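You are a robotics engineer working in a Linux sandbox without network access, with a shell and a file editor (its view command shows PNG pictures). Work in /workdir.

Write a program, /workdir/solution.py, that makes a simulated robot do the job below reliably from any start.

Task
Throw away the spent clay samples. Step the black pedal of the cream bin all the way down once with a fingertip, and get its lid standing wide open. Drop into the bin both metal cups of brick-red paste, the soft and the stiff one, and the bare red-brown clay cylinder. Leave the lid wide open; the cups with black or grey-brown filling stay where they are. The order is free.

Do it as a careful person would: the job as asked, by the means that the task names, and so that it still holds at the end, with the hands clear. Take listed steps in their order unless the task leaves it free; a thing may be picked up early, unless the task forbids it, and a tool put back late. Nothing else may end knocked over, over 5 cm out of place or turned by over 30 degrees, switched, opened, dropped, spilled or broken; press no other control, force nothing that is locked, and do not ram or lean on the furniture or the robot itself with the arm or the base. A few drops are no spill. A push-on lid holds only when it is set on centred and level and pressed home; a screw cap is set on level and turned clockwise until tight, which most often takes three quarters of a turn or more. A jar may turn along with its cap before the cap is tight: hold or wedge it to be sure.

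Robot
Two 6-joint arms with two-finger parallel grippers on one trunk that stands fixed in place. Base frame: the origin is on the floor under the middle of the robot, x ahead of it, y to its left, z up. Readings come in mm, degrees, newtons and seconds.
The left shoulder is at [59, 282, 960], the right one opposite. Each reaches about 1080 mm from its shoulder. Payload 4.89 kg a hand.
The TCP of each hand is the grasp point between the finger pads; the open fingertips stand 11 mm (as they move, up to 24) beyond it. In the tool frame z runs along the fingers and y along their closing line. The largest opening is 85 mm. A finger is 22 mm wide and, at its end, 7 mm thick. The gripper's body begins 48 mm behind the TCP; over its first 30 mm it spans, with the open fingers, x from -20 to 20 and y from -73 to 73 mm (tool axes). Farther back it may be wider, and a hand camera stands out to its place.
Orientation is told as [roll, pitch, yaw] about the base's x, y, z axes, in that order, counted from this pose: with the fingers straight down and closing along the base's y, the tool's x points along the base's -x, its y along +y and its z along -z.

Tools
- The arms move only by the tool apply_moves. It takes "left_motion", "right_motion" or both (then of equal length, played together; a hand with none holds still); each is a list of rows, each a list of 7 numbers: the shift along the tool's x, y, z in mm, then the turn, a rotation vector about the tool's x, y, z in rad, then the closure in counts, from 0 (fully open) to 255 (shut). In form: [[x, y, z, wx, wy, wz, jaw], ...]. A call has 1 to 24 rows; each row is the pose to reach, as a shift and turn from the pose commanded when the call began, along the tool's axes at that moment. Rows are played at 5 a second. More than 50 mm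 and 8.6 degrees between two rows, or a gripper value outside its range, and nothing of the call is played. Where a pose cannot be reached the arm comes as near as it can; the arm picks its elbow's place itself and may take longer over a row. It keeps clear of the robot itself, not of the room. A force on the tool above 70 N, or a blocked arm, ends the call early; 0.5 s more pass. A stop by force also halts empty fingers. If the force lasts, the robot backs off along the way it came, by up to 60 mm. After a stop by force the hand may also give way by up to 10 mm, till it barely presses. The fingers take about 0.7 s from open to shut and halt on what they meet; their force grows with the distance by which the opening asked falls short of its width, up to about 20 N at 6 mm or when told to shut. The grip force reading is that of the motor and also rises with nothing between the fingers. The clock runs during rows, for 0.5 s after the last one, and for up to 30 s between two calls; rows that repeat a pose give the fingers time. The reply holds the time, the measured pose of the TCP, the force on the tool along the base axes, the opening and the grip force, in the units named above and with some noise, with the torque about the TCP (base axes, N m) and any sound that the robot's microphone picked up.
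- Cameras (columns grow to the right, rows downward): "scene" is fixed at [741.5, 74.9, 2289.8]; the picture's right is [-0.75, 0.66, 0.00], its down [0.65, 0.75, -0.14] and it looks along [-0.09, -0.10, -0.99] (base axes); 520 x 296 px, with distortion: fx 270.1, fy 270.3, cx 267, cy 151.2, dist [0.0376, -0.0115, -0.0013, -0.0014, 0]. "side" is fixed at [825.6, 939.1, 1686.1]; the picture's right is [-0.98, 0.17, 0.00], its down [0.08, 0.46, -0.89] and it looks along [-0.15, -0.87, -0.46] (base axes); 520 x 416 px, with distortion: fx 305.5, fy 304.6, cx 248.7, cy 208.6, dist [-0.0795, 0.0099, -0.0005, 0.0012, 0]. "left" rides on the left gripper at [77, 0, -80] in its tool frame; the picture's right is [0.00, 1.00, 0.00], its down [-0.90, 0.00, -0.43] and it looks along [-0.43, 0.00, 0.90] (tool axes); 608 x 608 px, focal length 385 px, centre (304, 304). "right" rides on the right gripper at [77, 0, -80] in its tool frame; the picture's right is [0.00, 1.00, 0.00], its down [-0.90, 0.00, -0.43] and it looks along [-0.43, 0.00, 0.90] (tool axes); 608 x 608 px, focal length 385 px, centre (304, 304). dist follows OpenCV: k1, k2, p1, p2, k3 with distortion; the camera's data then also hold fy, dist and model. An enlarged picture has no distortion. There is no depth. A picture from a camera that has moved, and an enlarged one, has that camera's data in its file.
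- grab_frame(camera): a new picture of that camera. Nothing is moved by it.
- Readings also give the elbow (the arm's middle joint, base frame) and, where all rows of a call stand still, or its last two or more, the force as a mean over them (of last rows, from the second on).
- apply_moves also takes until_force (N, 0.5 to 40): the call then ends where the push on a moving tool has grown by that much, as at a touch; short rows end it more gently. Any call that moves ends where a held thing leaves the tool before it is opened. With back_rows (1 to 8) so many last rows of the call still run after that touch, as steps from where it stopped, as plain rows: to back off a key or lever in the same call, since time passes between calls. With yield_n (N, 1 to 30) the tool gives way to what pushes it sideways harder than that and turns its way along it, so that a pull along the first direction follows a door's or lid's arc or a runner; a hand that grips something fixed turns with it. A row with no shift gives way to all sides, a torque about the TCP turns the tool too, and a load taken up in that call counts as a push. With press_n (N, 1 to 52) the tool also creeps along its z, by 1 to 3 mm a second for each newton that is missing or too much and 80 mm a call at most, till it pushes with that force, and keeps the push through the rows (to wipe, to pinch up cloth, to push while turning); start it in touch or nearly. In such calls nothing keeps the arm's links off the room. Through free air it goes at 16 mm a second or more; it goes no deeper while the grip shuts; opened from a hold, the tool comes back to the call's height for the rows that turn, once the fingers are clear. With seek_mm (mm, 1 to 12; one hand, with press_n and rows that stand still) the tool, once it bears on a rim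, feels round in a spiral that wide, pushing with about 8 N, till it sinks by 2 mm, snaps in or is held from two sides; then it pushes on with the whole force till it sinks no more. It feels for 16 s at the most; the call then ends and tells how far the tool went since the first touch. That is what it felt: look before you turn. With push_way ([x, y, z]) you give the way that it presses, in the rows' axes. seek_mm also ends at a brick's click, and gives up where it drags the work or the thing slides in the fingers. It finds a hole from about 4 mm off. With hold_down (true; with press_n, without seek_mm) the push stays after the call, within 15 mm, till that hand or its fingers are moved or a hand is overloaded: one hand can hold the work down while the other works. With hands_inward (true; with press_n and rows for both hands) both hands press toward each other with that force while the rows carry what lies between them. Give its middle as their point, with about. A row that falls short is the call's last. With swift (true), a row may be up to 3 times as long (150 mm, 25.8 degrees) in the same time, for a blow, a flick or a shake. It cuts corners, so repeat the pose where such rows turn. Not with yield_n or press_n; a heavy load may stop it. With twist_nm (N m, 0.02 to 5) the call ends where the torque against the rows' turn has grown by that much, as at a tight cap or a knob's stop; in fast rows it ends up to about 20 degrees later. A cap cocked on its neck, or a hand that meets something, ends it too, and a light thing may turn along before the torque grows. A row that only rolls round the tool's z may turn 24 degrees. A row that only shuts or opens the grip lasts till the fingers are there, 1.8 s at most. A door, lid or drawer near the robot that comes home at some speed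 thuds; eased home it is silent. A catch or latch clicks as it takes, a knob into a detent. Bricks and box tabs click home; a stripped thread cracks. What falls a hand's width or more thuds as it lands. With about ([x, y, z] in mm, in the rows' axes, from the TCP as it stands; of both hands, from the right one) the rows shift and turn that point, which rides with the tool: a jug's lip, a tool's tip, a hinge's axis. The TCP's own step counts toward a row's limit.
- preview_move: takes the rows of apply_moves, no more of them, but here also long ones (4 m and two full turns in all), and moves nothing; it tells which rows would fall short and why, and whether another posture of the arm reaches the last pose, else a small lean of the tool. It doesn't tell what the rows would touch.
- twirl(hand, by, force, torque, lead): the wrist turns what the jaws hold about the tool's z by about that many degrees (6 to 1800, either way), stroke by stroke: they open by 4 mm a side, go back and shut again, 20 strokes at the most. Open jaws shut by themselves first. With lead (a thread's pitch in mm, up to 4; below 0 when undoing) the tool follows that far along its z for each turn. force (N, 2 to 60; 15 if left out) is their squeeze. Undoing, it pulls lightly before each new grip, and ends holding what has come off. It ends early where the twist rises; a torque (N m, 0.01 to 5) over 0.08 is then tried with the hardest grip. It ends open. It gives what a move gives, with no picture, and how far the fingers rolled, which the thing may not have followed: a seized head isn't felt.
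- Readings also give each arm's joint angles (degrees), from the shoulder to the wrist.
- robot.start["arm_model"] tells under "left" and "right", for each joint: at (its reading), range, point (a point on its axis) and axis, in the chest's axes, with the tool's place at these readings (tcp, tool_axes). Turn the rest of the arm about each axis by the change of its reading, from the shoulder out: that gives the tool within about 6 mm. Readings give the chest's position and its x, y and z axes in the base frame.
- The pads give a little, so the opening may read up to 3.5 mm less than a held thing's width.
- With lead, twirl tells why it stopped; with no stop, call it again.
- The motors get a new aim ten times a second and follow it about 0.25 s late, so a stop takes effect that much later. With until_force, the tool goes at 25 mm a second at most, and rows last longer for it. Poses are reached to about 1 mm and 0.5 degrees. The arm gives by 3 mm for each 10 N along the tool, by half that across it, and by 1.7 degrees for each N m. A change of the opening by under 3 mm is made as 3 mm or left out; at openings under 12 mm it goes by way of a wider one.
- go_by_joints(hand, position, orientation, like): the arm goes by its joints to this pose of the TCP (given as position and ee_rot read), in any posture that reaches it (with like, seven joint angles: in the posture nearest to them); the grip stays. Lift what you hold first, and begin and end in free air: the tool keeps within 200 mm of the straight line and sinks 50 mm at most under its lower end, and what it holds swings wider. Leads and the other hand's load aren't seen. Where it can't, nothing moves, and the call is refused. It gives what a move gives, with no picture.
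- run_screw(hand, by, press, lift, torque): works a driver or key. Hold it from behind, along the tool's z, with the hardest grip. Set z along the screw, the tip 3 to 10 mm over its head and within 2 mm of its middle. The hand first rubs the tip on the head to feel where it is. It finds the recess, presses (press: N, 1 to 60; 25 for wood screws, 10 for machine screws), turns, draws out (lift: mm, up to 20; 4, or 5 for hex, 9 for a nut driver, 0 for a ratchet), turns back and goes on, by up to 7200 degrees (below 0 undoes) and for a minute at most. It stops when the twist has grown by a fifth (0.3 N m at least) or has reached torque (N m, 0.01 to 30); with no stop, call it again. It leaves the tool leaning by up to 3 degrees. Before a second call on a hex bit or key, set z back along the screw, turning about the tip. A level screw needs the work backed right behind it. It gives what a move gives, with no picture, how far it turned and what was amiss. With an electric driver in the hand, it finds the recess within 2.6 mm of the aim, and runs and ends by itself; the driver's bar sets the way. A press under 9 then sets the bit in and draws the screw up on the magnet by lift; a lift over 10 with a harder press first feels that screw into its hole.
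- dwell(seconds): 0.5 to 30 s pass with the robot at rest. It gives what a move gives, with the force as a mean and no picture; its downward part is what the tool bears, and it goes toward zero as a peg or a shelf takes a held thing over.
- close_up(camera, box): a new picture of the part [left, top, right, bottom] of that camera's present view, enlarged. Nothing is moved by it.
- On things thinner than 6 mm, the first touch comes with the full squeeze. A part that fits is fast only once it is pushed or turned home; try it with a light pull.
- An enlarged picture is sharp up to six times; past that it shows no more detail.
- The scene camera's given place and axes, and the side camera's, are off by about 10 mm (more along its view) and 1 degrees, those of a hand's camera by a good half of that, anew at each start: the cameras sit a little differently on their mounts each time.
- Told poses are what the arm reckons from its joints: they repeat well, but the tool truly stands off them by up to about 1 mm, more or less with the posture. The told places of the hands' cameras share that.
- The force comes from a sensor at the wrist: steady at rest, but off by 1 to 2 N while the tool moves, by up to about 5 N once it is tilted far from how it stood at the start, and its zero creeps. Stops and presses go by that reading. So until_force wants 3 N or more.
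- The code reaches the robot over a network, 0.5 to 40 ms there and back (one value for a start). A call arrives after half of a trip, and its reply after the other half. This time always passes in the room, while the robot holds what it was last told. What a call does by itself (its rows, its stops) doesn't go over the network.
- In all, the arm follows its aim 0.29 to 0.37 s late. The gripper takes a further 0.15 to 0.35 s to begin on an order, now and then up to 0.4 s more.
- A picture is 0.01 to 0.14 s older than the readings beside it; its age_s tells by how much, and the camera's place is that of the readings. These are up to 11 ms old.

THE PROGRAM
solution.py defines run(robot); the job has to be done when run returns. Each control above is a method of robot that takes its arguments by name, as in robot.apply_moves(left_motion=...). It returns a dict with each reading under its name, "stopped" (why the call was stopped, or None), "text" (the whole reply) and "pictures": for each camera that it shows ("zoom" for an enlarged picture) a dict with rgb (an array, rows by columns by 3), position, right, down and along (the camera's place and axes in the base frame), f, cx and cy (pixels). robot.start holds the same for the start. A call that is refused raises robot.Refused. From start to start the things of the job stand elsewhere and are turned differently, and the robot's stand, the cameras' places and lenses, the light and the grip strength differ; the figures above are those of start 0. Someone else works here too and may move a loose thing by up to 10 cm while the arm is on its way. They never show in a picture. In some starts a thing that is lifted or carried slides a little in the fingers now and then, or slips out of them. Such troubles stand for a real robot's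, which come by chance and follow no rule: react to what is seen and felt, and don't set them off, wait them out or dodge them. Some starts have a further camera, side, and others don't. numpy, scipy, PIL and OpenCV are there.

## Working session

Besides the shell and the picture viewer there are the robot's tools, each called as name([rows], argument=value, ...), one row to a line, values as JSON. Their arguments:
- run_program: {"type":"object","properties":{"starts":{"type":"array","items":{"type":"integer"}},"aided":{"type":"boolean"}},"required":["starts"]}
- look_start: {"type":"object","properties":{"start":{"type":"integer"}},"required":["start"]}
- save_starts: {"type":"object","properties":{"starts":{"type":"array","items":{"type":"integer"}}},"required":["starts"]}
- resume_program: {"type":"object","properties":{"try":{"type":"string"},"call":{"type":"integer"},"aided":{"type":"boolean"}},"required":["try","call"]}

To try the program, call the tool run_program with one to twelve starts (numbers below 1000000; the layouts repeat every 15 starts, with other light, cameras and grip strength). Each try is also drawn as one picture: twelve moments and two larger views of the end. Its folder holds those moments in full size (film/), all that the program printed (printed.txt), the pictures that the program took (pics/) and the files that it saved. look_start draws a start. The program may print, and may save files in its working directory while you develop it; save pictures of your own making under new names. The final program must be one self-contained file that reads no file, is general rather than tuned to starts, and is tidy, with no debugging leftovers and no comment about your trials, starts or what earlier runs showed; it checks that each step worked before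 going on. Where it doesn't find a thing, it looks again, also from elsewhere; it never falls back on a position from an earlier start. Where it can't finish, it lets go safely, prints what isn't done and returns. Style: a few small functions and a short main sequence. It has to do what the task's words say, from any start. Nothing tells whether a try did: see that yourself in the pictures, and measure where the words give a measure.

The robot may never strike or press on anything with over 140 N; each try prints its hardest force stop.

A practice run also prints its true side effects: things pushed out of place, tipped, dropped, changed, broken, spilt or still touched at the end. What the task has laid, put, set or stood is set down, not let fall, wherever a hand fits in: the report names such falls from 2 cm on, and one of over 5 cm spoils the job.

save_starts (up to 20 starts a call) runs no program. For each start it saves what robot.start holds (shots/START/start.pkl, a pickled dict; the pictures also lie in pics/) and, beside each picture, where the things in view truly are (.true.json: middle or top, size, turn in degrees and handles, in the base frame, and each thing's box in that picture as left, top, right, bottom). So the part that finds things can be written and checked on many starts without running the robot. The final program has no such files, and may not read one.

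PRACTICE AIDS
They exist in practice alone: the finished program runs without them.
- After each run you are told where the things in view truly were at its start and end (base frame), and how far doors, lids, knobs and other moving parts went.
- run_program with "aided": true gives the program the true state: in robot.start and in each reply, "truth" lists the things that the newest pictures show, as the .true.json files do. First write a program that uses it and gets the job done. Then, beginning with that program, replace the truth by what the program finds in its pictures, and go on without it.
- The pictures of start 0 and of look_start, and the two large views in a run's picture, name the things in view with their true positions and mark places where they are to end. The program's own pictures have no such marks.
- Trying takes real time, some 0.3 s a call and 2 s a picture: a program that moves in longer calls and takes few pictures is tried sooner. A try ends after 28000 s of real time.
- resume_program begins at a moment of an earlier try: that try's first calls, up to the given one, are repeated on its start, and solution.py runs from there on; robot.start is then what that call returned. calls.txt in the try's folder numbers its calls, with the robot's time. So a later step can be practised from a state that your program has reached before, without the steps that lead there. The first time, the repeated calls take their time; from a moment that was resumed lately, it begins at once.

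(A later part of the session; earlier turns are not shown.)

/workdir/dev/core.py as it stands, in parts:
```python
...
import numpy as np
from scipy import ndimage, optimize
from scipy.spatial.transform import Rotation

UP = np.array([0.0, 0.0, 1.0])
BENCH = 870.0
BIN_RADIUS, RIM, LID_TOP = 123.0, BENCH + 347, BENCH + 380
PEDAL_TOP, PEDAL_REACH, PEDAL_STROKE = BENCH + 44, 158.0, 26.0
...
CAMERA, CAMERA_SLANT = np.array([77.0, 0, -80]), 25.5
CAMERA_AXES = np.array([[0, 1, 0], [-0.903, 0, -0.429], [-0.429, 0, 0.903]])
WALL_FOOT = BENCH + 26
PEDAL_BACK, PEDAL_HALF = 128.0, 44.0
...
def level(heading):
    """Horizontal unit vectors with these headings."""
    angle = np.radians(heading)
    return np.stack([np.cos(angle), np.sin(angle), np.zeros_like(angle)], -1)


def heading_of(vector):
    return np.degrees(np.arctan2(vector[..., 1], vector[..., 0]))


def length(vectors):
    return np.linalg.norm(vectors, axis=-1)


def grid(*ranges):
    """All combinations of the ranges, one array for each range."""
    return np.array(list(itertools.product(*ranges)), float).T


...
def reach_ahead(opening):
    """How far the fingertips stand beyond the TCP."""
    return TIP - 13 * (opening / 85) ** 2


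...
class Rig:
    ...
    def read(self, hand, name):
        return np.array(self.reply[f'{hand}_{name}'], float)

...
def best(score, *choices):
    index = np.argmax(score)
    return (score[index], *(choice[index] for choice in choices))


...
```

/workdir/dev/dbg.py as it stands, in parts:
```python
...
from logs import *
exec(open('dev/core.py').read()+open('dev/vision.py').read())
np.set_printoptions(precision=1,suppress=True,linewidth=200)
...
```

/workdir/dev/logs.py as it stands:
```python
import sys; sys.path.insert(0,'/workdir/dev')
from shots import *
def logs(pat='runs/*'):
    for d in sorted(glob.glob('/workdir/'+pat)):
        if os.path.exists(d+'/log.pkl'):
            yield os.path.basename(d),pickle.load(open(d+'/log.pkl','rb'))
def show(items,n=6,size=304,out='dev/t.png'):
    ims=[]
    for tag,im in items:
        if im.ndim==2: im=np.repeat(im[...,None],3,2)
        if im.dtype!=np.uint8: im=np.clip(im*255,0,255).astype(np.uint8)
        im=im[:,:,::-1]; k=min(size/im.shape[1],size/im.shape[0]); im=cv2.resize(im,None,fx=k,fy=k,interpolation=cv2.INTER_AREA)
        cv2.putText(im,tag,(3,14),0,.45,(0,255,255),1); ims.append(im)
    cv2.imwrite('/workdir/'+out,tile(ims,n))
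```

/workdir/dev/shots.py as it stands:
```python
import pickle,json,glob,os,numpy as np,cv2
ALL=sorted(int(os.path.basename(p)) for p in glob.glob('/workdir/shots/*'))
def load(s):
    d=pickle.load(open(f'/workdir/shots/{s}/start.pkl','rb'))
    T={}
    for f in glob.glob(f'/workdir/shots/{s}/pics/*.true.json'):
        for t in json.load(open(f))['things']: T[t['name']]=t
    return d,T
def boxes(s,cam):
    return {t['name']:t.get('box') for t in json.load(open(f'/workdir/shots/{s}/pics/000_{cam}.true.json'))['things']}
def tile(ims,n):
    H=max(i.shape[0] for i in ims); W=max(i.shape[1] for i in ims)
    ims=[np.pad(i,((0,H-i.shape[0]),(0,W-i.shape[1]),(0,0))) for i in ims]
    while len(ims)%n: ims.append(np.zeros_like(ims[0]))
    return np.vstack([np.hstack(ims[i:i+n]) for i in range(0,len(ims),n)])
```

View /workdir/dev/t.png

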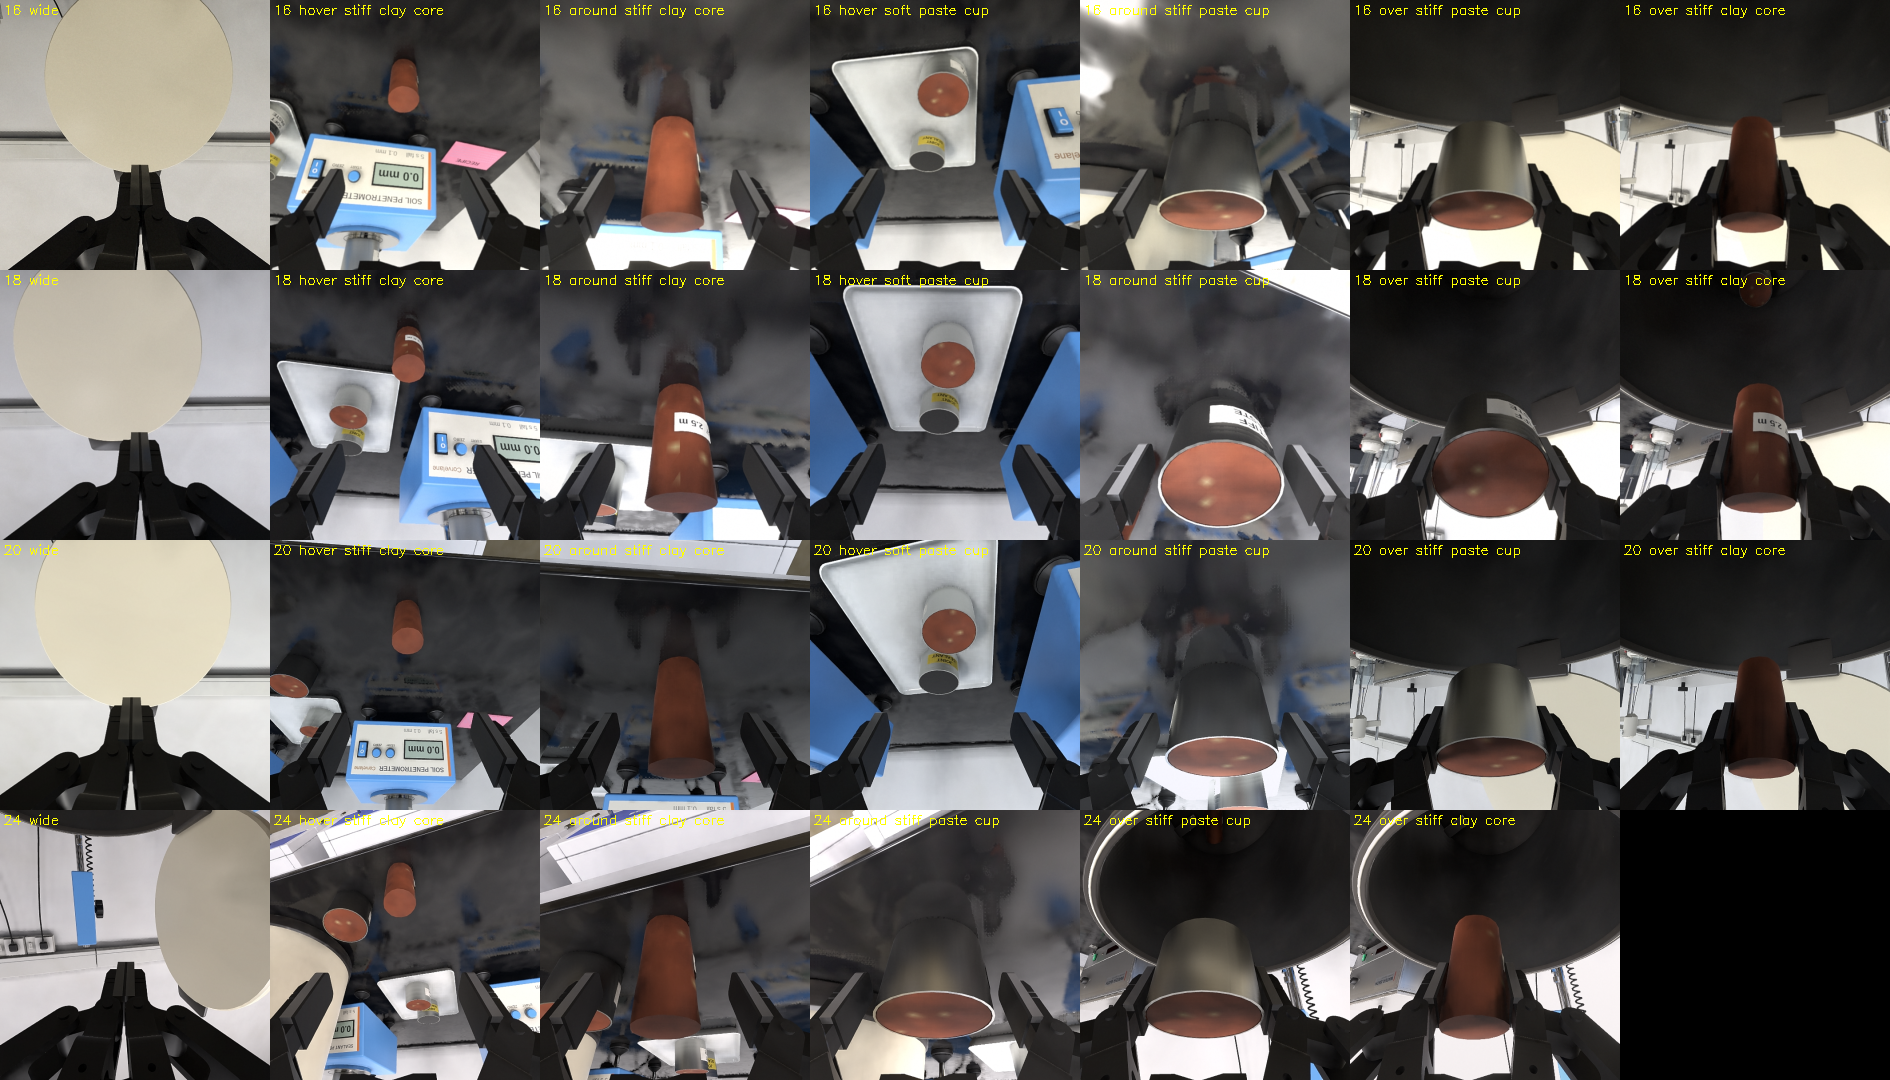

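```bash
cd /workdir && cat > dev/dbg2.py <<'E'
import sys,warnings,time; sys.path.insert(0,'dev'); warnings.simplefilter('ignore')
from logs import *
P=np.array([[*load(s)[0]['left_position'],*load(s)[0]['right_position'],*load(s)[0]['left_ee_rot'],*load(s)[0]['chest position']] for s in ALL]); print(P.min(0),P.max(0))
for s in range(15):
    d,T=load(s); print(s,d['left_position'],T['pedal bin']['centre'][:2],T['pedal bin']['yaw']-90,[T[n]['centre'][:2] for n in ['stiff clay core','stiff paste cup','soft paste cup']])
print(load(0)[0].keys())
E
python dev/dbg2.py; for s in 16 24; do grep -E "^(touch|down|more|push|back|released|opening|before)" runs/010_start$s/printed.txt | head -24 | sed -E 's/\[[-0-9., ]*\] F/F/' | cut -c1-200; done
```

```text
[ 3.8320e+02  2.8130e+02  1.2285e+03  5.1200e+02 -2.8270e+02  1.2287e+03
 -1.0000e-01 -2.0000e-01 -2.0000e-01 -2.0000e-01 -3.0000e-01  9.5980e+02] [ 5.1380e+02  2.8300e+02  1.2305e+03  5.1370e+02 -2.8100e+02  1.2304e+03
  3.0000e-01  1.0000e-01  3.0000e-01  2.0000e-01  3.0000e-01  9.6030e+02]
0 [512.6, 282.1, 1229.3] [730.0, -250.0] -180.0 [[686.0, 435.0], [715.0, -37.0], [897.0, 109.0]]
1 [512.9, 281.8, 1229.1] [780.0, -200.0] -180.0 [[824.0, 415.0], [819.0, -16.0], [945.0, 189.0]]
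2 [512.2, 281.8, 1229.6] [840.0, -31.0] -77.0 [[829.0, 513.0], [778.0, 270.0], [1047.0, 240.0]]
3 [383.3, 281.9, 1229.3] [644.0, 315.0] -131.0 [[398.0, 735.0], [269.0, 695.0], [543.0, 765.0]]
4 [512.7, 281.7, 1230.3] [684.0, -158.0] -172.0 [[701.0, 464.0], [641.0, 159.0], [923.0, 99.0]]
5 [512.7, 282.4, 1229.7] [780.0, -250.0] -180.0 [[703.0, 328.0], [826.0, 131.0], [986.0, 126.0]]
6 [513.4, 282.1, 1229.4] [730.0, -200.0] -180.0 [[653.0, 308.0], [792.0, -15.0], [921.0, 182.0]]
7 [513.0, 282.4, 1229.7] [730.0, -150.0] -180.0 [[790.0, 416.0], [738.0, 224.0], [896.0, 167.0]]
8 [512.9, 281.8, 1229.9] [780.0, -200.0] -180.0 [[882.0, 375.0], [745.0, 147.0], [977.0, 186.0]]
9 [512.7, 282.1, 1229.4] [740.0, -154.0] -88.0 [[623.0, 127.0], [654.0, 35.0], [926.0, 86.0]]
10 [512.7, 281.6, 1229.5] [739.0, -223.0] -185.0 [[673.0, 462.0], [680.0, 218.0], [950.0, 145.0]]
11 [512.8, 283.0, 1229.8] [730.0, -250.0] -180.0 [[688.0, 96.0], [799.0, 137.0], [912.0, 136.0]]
12 [512.9, 281.4, 1229.6] [693.0, -37.0] -171.0 [[715.0, 427.0], [688.0, 209.0], [933.0, 231.0]]
13 [512.7, 282.1, 1229.3] [780.0, -150.0] -180.0 [[744.0, 372.0], [679.0, 226.0], [944.0, 169.0]]
14 [512.7, 282.2, 1229.2] [780.0, -150.0] -180.0 [[810.0, 438.0], [833.0, 335.0], [955.0, 242.0]]
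dict_keys(['stopped', 'text', 't', 'left_position', 'left_ee_rot', 'left_wrist_force', 'left_ft_torque', 'left_width', 'left_gripper_force', 'left_joint angles', 'left_elbow', 'right_position', 'right_ee_rot', 'right_wrist_force', 'right_ft_torque', 'right_width', 'right_gripper_force', 'right_joint angles', 'right_elbow', 'chest position', 'chest axes', 'pictures', 'arm_model'])
opening 20.775 left
touch 49.8 left [617.5, -199.5, 939.8] F [-0.7, -0.1, 1.6] w 0.0 stop stopped in row 10 (left hand): the force on the tool changed by as much as was asked; the commanded pose now lies on the row's lin
down 52.4 left [617.7, -199.5, 922.4] F [-0.8, 1.3, 12.4] w 0.0 stop None {'pedal': 3.9, 'pedal bin lid': 41.1} ['heard: click']
more 53.6 left [617.9, -199.2, 918.7] F [-0.7, 1.2, 10.6] w 0.0 stop None {'pedal': 4.8, 'pedal bin lid': 50.0} []
more 54.8 left [617.9, -199.4, 915.1] F [1.9, -0.1, 9.6] w 0.0 stop None {'pedal': 5.5, 'pedal bin lid': 57.8} []
more 56.0 left [618.1, -199.4, 912.1] F [1.5, 0.0, 8.3] w 0.0 stop None {'pedal': 6.2, 'pedal bin lid': 65.1} []
more 57.2 left [617.6, -199.4, 910.9] F [-0.8, 0.9, 10.2] w 0.0 stop None {'pedal': 6.5, 'pedal bin lid': 68.2} []
more 58.4 left [617.5, -199.4, 910.8] F [-1.3, 1.5, 13.4] w 0.0 stop None {'pedal': 6.5, 'pedal bin lid': 68.2} []
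push 17.25
before push 63.3 right [763.6, -199.5, 1403.0] F [1.9, -2.0, -1.5] w 0.0 stop None {'pedal': 6.5, 'pedal bin lid': 68.2} []
push 0 64.6 right [776.5, -199.1, 1403.2] F [1.5, -2.0, -1.7] w 0.0 stop None {'pedal': 6.5, 'pedal bin lid': 68.2} []
push 1 65.8 right [789.6, -199.1, 1403.2] F [1.6, -2.1, -1.7] w 0.0 stop None {'pedal': 6.5, 'pedal bin lid': 68.2} []
push 2 67.0 right [802.3, -198.7, 1403.2] F [1.3, -2.6, -1.7] w 0.0 stop None {'pedal': 6.5, 'pedal bin lid': 68.4} []
push 3 68.2 right [816.0, -199.1, 1403.0] F [2.0, -1.9, -1.2] w 0.0 stop None {'pedal': 6.5, 'pedal bin lid': 72.0} []
push 4 69.4 right [828.5, -199.8, 1403.3] F [0.9, -2.3, -1.3] w 0.0 stop None {'pedal': 6.5, 'pedal bin lid': 75.6} []
push 5 70.7 right [842.0, -199.8, 1403.4] F [1.7, -1.5, -2.1] w 0.0 stop None {'pedal': 6.5, 'pedal bin lid': 79.3} []
push 6 71.9 right [854.8, -199.4, 1403.5] F [0.7, -1.8, -1.5] w 0.0 stop None {'pedal': 6.5, 'pedal bin lid': 83.1} []
push 7 73.1 right [867.7, -199.1, 1403.3] F [1.8, -2.4, -1.5] w 0.0 stop None {'pedal': 6.5, 'pedal bin lid': 86.9} []
push 8 74.3 right [880.7, -199.6, 1402.9] F [1.4, -1.7, -1.0] w 0.0 stop None {'pedal': 6.5, 'pedal bin lid': 90.8} []
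push 9 75.8 right [891.6, -199.4, 1403.6] F [1.9, -2.2, -1.8] w 0.0 stop stopped in row 3 (right hand): the force on the tool changed by as much as was asked; the commanded pose now lies on the row's 
back 78.0 right [764.2, -200.5, 1402.6] F [2.2, -2.9, -1.6] w 0.0 stop None {'pedal': 6.5, 'pedal bin lid': 94.0} []
released 85.8 left [618.0, -199.5, 980.5] F [-1.1, -0.2, 0.8] w 0.0 stop None {'pedal': -0.0, 'pedal bin lid': 94.0} []
down 105.4 left [823.4, 414.9, 925.1] F [-0.5, 0.2, 0.8] w 84.8 stop None {'pedal': -0.0, 'pedal bin lid': 94.0} []
down 129.8 left [819.2, -16.4, 903.9] F [0.1, 0.3, 0.3] w 85.2 stop None {'pedal': -0.0, 'pedal bin lid': 94.0} []
opening 3.3006881993000143 right
touch 44.3 right [745.8, -316.8, 939.7] F [0.6, -1.6, 0.7] w 0.0 stop stopped in row 10 (right hand): the force on the tool changed by as much as was asked; the commanded pose now lies on the row's li
down 47.0 right [745.8, -317.0, 920.1] F [-0.5, -0.1, 9.4] w 0.0 stop None {'pedal': 4.4, 'pedal bin lid': 46.3} ['heard: click']
more 48.2 right [745.6, -316.8, 917.3] F [-0.1, -0.4, 8.7] w 0.0 stop None {'pedal': 5.0, 'pedal bin lid': 52.8} []
more 49.5 right [745.9, -316.7, 914.6] F [-0.1, -1.0, 7.4] w 0.0 stop None {'pedal': 5.7, 'pedal bin lid': 59.5} []
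more 50.7 right [746.1, -316.7, 910.9] F [0.7, 0.6, 6.0] w 0.0 stop None {'pedal': 6.5, 'pedal bin lid': 67.8} []
more 52.0 right [746.1, -316.7, 910.6] F [-1.0, -1.0, 11.3] w 0.0 stop None {'pedal': 6.5, 'pedal bin lid': 68.2} []
push 1.3642619993636496
before push 59.1 left [622.2, -144.6, 1373.3] F [-1.6, -1.5, -1.5] w 0.0 stop None {'pedal': 6.5, 'pedal bin lid': 68.2} []
push 0 60.4 left [621.4, -133.3, 1373.3] F [-1.2, -1.6, -1.5] w 0.0 stop None {'pedal': 6.5, 'pedal bin lid': 68.2} []
push 1 61.7 left [621.4, -122.1, 1373.4] F [-1.2, -2.0, -2.2] w 0.0 stop None {'pedal': 6.5, 'pedal bin lid': 68.2} []
push 2 62.9 left [620.9, -110.3, 1373.5] F [-0.9, -1.9, -2.1] w 0.0 stop None {'pedal': 6.5, 'pedal bin lid': 68.3} []
push 3 64.2 left [620.2, -98.9, 1373.3] F [-1.5, -2.4, -2.1] w 0.0 stop None {'pedal': 6.5, 'pedal bin lid': 72.0} []
push 4 65.4 left [619.7, -86.8, 1373.1] F [-1.5, -2.8, -1.6] w 0.0 stop None {'pedal': 6.5, 'pedal bin lid': 75.9} []
push 5 66.7 left [618.9, -75.6, 1374.0] F [-1.3, -2.1, -2.0] w 0.0 stop None {'pedal': 6.5, 'pedal bin lid': 79.9} []
push 6 68.1 left [618.7, -63.8, 1373.4] F [-1.2, -1.6, -1.8] w 0.0 stop None {'pedal': 6.5, 'pedal bin lid': 84.0} []
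push 7 69.3 left [618.0, -52.2, 1373.5] F [-1.6, -1.4, -0.7] w 0.0 stop None {'pedal': 6.5, 'pedal bin lid': 88.1} []
push 8 70.6 left [617.5, -40.7, 1373.0] F [-1.4, -2.3, -1.6] w 0.0 stop None {'pedal': 6.5, 'pedal bin lid': 92.2} []
push 9 71.8 left [618.2, -35.5, 1374.2] F [-2.1, -3.1, -0.7] w 0.0 stop stopped in row 3 (left hand): the force on the tool changed by as much as was asked; the commanded pose now lies on the row's li
back 73.9 left [622.1, -145.4, 1371.6] F [-1.5, -1.2, -1.4] w 0.0 stop None {'pedal': 6.5, 'pedal bin lid': 94.0} []
released 84.3 right [745.8, -317.1, 980.5] F [1.2, -2.6, -2.0] w 0.0 stop None {'pedal': -0.0, 'pedal bin lid': 94.0} []
down 101.2 left [623.6, 126.7, 925.8] F [0.2, -0.9, 0.8] w 85.1 stop None {'pedal': -0.0, 'pedal bin lid': 94.0} []
down 126.3 left [654.4, 35.0, 904.0] F [0.2, -0.9, -0.1] w 85.1 stop None {'pedal': -0.0, 'pedal bin lid': 94.0} []
```

```bash
cd /workdir && cp dev/core.py dev/core_old.py && cp dev/vision.py dev/vision_old.py && python - <<'E'
import re
c=open('dev/core.py').read()
c=c.replace("from scipy import ndimage, optimize\n","from scipy import interpolate, ndimage, spatial\n")
open('dev/core.py','w').write(c)
E
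cat > dev/vision.py <<'E'


# ---------------------------------------------------------------- seeing

class View:
    """A picture, freed of distortion, and the camera that took it."""

    def __init__(self, picture, offset=(0, 0, 0)):
        self.focal, self.centre = picture['f'], np.array([picture['cx'], picture['cy']])
        self.axes = np.array([picture[name] for name in ('right', 'down', 'along')], float)
        self.origin = picture['position'] + offset @ self.axes
        rgb = picture['rgb']
        if 'dist' in picture:
            lens = np.array([[self.focal, 0, self.centre[0]], [0, picture['fy'], self.centre[1]], [0, 0, 1]])
            rgb = cv2.undistort(rgb, lens, np.array(picture['dist']))
        red, green, blue = np.log(cv2.GaussianBlur(rgb / 1.0, (0, 0), 0.7) + 12).transpose(2, 0, 1)
        self.light, self.blueness = red, np.where(green > 4.3, blue - red, 0)
        self.redness = np.minimum(red - green, 0.65 * (red - blue))

    def pixels(self, points):
        local = (points - self.origin) @ self.axes.T
        return self.centre + self.focal * local[..., :2] / np.maximum(local[..., 2:], 1)

    def ground(self, pixels, height):
        """Where the rays through these pixels come down to this height."""
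        rays = (pixels - self.centre) / self.focal @ self.axes[:2] + self.axes[2]
        return self.origin + rays * (height - self.origin[2]) / np.minimum(rays[..., 2:], -0.01)

    def at(self, points, layer='light'):
        """The layer's values at these points; not a number outside the picture."""
        places = np.moveaxis(self.pixels(points)[..., ::-1], -1, 0)
        return ndimage.map_coordinates(getattr(self, layer), places, order=1, cval=np.nan)

    def edge(self, points, rising, widths, layer='light', full=0.6):
        """From 0 to 1, how much of an outline shows as a step up in the given directions."""
        steps = [self.at(points + width * rising, layer) - self.at(points - width * rising, layer) for width in widths]
        return np.clip(np.nan_to_num(steps) / full, -0.3, 1).mean((0, -1))


def search(score, guess, spans, count=11):
    """The best score and its parameters, from ever finer grids round the guess."""
    steps = grid(*[np.linspace(-span, span, count) if span else [0] for span in spans]).T
    for finer in range(3):
        trials = guess + steps * (2.75 / count) ** finer
        top, guess = best(score(trials), trials)
    return top, guess


def spot_lid(view):
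    """Roughly where the shut lid shows as a bright disc."""
    centres = grid(range(450, 1051, 10), range(-600, 601, 10), [RIM + 12]).T
    ring = level(np.arange(0.0, 360, 12))
    inner, edge, outer = (np.nan_to_num(view.at(centres[:, None] + radius * ring), nan=4) for radius in (60, 112, 145))
    brightness = np.percentile(np.hstack([inner, edge]), 15, 1)
    return best(brightness + 2 * np.clip(edge - outer, -0.3, 0.7).mean(1), centres[:, :2])[1]


def fit_fingers(view, opening):
    """How well the half-open fingertips show against the bin, and the camera's offset on its mount."""
    half, ahead = opening / 2, reach_ahead(opening)
    outline = [((x, half, ahead), (0, -1, 0)) for x in (-8, -3, 3, 8)]
    outline += [((-11, half, ahead - back), (0, -1, 0)) for back in (5, 15)]
    outline += [((11, half + out, ahead), (0, 0, 1)) for out in (2, 3, 4, 5)]
    points, to_bright = np.concatenate([outline, np.multiply(outline, [1, -1, 1])]).transpose(1, 0, 2)
    to_base = CAMERA_AXES.T @ view.axes
    points = view.origin + (points - CAMERA) @ to_base
    return search(lambda offsets: view.edge(points - (offsets @ view.axes)[:, None], to_bright @ to_base, (2.5, 1, 0.3)),
                  np.zeros(3), (14, 14, 30))


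def fit_wall(view, guess, span=120):
    """How well the foot and the sides of the bin's cream wall show near the guess, and its centre."""
    for reach in (span, span / 8):
        to_camera = view.origin[:2] - guess
        spread = np.degrees(np.arccos(min(BIN_RADIUS / length(to_camera), 1)))
        outward = level(heading_of(to_camera) + spread * np.concatenate([np.linspace(-0.9, 0.9, 16), [-1] * 6, [1] * 6]))
        heights = np.concatenate([[0] * 16, *[np.linspace(25, 125, 6)] * 2])
        points, to_bright = BIN_RADIUS * outward + np.outer(heights, UP), np.where(heights[:, None] > 0, -outward, UP)
        score, foot = search(lambda feet: view.edge(feet[:, None] + points, to_bright, (10, 4, 1.2)),
                             np.append(guess, WALL_FOOT), (reach, reach, 0), 31)
        guess = foot[:2]
    return score, guess


def fit_pedal(view, centre):
    """How well the pedal shows as a dark notch in the foot of the wall, and which way it points."""
    to_camera = view.origin[:2] - centre
    spread = np.degrees(np.arccos(min(BIN_RADIUS / length(to_camera), 1)))
    wall = np.append(centre, WALL_FOOT + 8) + BIN_RADIUS * level(heading_of(to_camera) + spread * np.linspace(-0.85, 0.85, 150))
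    dark = np.clip(np.nan_to_num(view.at(wall + 24 * UP) - view.at(wall)) * 4 - 1, 0, 1)
    crossing = view.ground(view.pixels(wall), PEDAL_TOP) - np.append(centre, 0)
    headings = heading_of(to_camera) + np.arange(-80, 81)
    hidden = (level(headings) @ crossing.T > PEDAL_BACK) & (abs(level(headings + 90) @ crossing.T) < PEDAL_HALF)
    return best(np.minimum(hidden, dark).sum(1) / np.maximum(np.maximum(hidden, dark).sum(1), 25), headings)


def mouth_contrast(view, centre):
    """How much darker the bin's mouth is than its wall."""
    ring = level(np.arange(0.0, 360, 30))
    wall = np.append(centre, BENCH) + BIN_RADIUS * level(heading_of(view.origin[:2] - centre)) + np.outer(range(100, 300, 20), UP)
    return np.median(view.at(wall)) - np.median(view.at(np.append(centre, RIM) + 55 * ring))


def red_part(shape):
    """Points round the red part of a sample, from the point at which it is gripped."""
    axis = UP if shape.heading is None else level(shape.heading)
    across = level((shape.heading or 0) + 90.0)
    ring = level(np.arange(0.0, 360, 15))[:, :2] @ [across, np.cross(axis, across)]
    return np.concatenate([shape.radius * ring + end * axis for end in shape.ends])


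def fit_shape(view, shape, seed):
    """The sample of this shape that fits the red patch at the seed pixel best."""
    body = red_part(shape)
    spot = view.ground(seed, shape.height + body[:, 2].mean()) - body.mean(0)
    corners = spatial.ConvexHull(view.pixels(spot + body), qhull_options='QJ').vertices
    hull = body[np.append(corners, corners[0])]
    way = np.append(0, np.cumsum(length(np.diff(hull, axis=0))))
    outline = interpolate.interp1d(way, hull, axis=0)(np.linspace(0, way[-1], 32, endpoint=False))
    inward = np.cross(spot + outline - view.origin, np.roll(outline, -1, 0) - np.roll(outline, 1, 0))
    inward *= max(1, length(spot - view.origin) / view.focal / 1.5) / length(inward)[:, None]
    score, spot = search(lambda spots: view.edge(spots[:, None] + outline, inward, (6, 3, 1.5), 'redness', 0.5),
                         spot, (30, 30, 0))
    return Sample(score, shape, spot)


def see_samples(view):
    """The red samples that show within reach, the surest first."""
    patches, count = ndimage.label(ndimage.binary_opening(view.redness > 0.26, np.ones((3, 3))))
    samples = []
    for patch in range(1, count + 1):
        pixels = np.argwhere(patches == patch)[:, ::-1]
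        spot = view.ground(pixels.mean(0), BENCH + 40)
        area = len(pixels) * (length(spot - view.origin) / view.focal) ** 2
        if 300 < area < 12000 and 400 < length(spot[:2]) < 1200 and spot[0] > 0:
            samples.append(max((fit_shape(view, shape, pixels.mean(0)) for shape in SHAPES), key=lambda fit: fit.score))
    return sorted(samples, key=lambda fit: -fit.score)
E
cat >> dev/core.py <<'E'


Shape = namedtuple('Shape', 'kind radius ends height heading')
Sample = namedtuple('Sample', 'score shape spot')
SHAPES = [Shape('cup', 30.5, [12], BENCH + 40, None), Shape('core', 19, [-54, 22], BENCH + 54, None)]
E
cat > dev/samp_test.py <<'E'
import sys,warnings,time; sys.path.insert(0,'dev'); warnings.simplefilter('ignore')
from logs import *
exec(open('dev/core.py').read()+open('dev/vision.py').read())
np.set_printoptions(precision=2,suppress=True,linewidth=200)
names=['stiff clay core','stiff paste cup','soft paste cup']
for cam in('scene','side'):
  R=[];F=[];miss=[]
  for s in ALL:
    d,T=load(s)
    if cam not in d['pictures']: continue
    v=View(d['pictures'][cam]); S=see_samples(v); used=set()
    for n in names:
        e=[length(x.spot[:2]-T[n]['centre'][:2]) for x in S]
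        if e and min(e)<75:
            i=int(np.argmin(e)); used.add(i); R.append((s,names.index(n),e[i],S[i].score,S[i].shape.kind in n))
        else: miss.append((s,n))
    F+=[(s,x.score,*x.spot[:2]) for i,x in enumerate(S) if i not in used]
  R=np.array(R);F=np.array(F)
  print(cam,'miss',len(miss),miss[:12],'wrong kind',(R[:,4]==0).sum(),'err',np.percentile(R[:,2],[50,90,100]),'score',np.percentile(R[:,3],[0,2,10,50]))
  print(R[np.argsort(R[:,3])[:5]]); print(len(F)); print(F[np.argsort(-F[:,1])[:8]])
E
time python dev/samp_test.py
```

```text
scene miss 2 [(18, 'stiff clay core'), (18, 'stiff paste cup')] wrong kind 10 err [19.9 33.3 52.7] score [0.41 0.42 0.49 0.6 ]
[[137.     0.    24.95   0.41   1.  ]
 [ 70.     0.    19.88   0.42   1.  ]
 [ 70.     1.    18.69   0.42   1.  ]
 [ 69.     1.     5.77   0.42   1.  ]
 [ 47.     1.    11.95   0.42   1.  ]]
7
[[ 138.      0.46  864.94  412.3 ]
 [  93.      0.3   846.22  398.33]
 [  42.      0.26  923.31 -241.96]
 [ 107.      0.26 1026.26 -268.65]
 [  27.      0.25  901.57 -268.79]
 [ 123.      0.22  851.4   408.5 ]
 [  47.      0.22 1050.7  -259.39]]
side miss 14 [(2, 'stiff paste cup'), (24, 'soft paste cup'), (32, 'stiff paste cup'), (39, 'soft paste cup'), (54, 'stiff paste cup'), (54, 'soft paste cup'), (62, 'stiff paste cup'), (62, 'soft paste cup'), (77, 'stiff paste cup'), (92, 'stiff paste cup'), (114, 'stiff paste cup'), (114, 'soft paste cup')] wrong kind 5 err [12.6  24.06 66.7 ] score [0.3  0.37 0.44 0.58]
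[[ 25.     2.    32.85   0.3    1.  ]
 [ 17.     1.    15.86   0.31   1.  ]
 [ 12.     2.    31.5    0.35   0.  ]
 [107.     1.    16.6    0.36   1.  ]
 [ 62.     0.    10.71   0.36   1.  ]]
57
[[107.     0.64 812.41 486.29]
 [ 58.     0.59 745.01 360.97]
 [ 43.     0.58 730.23 375.96]
 [  1.     0.54 817.79 416.77]
 [ 40.     0.54 689.35 456.49]
 [ 32.     0.53 802.64 538.24]
 [ 76.     0.52 828.   401.12]
 [ 31.     0.5  821.94 400.73]]
real	0m10.756s
user	0m9.434s
sys	0m0.801s
```

```bash
cd /workdir && cat > dev/samp_test2.py <<'E'
import sys,warnings,time; sys.path.insert(0,'dev'); warnings.simplefilter('ignore')
from logs import *
exec(open('dev/core.py').read()+open('dev/vision.py').read())
np.set_printoptions(precision=1,suppress=True,linewidth=200)
names=['stiff clay core','stiff paste cup','soft paste cup']
items=[]
def draw(v,rgb,S):
    im=rgb.copy()
    for x in S:
        p=v.pixels(x.spot+red_part(x.shape)); h=cv2.convexHull(p.astype(np.int32)); cv2.polylines(im,[h],True,(0,255,0),1)
        cv2.putText(im,'%s %.2f'%(x.shape.kind,x.score),tuple(int(a) for a in p.min(0)),0,.7,(255,255,0),2)
    return im
for name,L in logs('runs/0[01][09]_start*'):
    for tag,p,T,r in L:
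        if tag.startswith('hover'):
            n=tag[6:]; v=View(p); S=see_samples(v)
            out=[]
            for x in S:
                e=[length(x.spot[:2]-T[m]['centre'][:2]) if m in T else 999 for m in names]; m=names[int(np.argmin(e))]
                out.append('%s%s %.2f %s'%('*' if m==n else '',x.shape.kind,x.score,x.spot[:2]-T[m]['centre'][:2] if min(e)<60 else 'FALSE'))
            print(name[4:],n,' | '.join(out))
            items.append((name[9:],draw(v,p['rgb'],S)))
show(items,7,270)
E
python dev/samp_test2.py
```

```text
start0 stiff clay core *core 0.88 [-4.5 -0.5] | core 0.34 FALSE
start0 stiff paste cup *cup 0.88 [-4.9  2.6] | cup 0.44 [-0.5  4.3] | core 0.33 FALSE
start0 stiff paste cup cup 0.95 [-1.5  3.3] | *cup 0.92 [-5.   2.3] | core 0.22 FALSE
start0 soft paste cup *cup 0.93 [-3.   0.9]
start16 stiff clay core *core 0.88 [ 4.5 -0.6] | *core 0.29 FALSE
start16 stiff paste cup *cup 0.79 [-0.4 -3.1] | *core 0.25 FALSE
start16 soft paste cup *cup 0.92 [ 5.1 -1.8]
start17 stiff paste cup *cup 0.94 [-7.7  7.7] | cup 0.85 [-1.8  4.9]
start18 stiff paste cup *cup 0.84 [-1.9  3.1] | core 0.50 [-0.2  2.2] | cup 0.26 [ 15.6 -14. ]
start18 stiff clay core *core 0.82 [-2.1  4. ] | cup 0.82 [3.1 4.7]
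start18 soft paste cup *cup 0.84 [0.2 5.7]
start20 stiff clay core *core 0.88 [6.4 4.7] | cup 0.75 [6.7 7.5] | cup 0.46 [15.8  3.6]
start20 stiff paste cup *cup 0.89 [5.  3.4] | cup 0.84 [11.7  4.7] | cup 0.36 FALSE
start20 soft paste cup *cup 0.86 [7.4 3.1]
start23 stiff paste cup cup 0.65 [30.5 10.1] | *cup 0.64 [-3.6  2. ] | core 0.25 FALSE
start23 stiff clay core *core 0.70 [-6.2  2.6] | cup 0.42 [  5.9 -11.3] | *core 0.20 FALSE
start23 soft paste cup *cup 0.57 [-1.7  5.9]
start24 stiff clay core cup 0.86 [-7.8 -4.2] | *core 0.80 [-5.4 -6.1] | cup 0.76 [-4.7 -8.6] | core 0.22 FALSE
start24 stiff paste cup *cup 0.84 [-8.  -4.3] | core 0.26 FALSE
```

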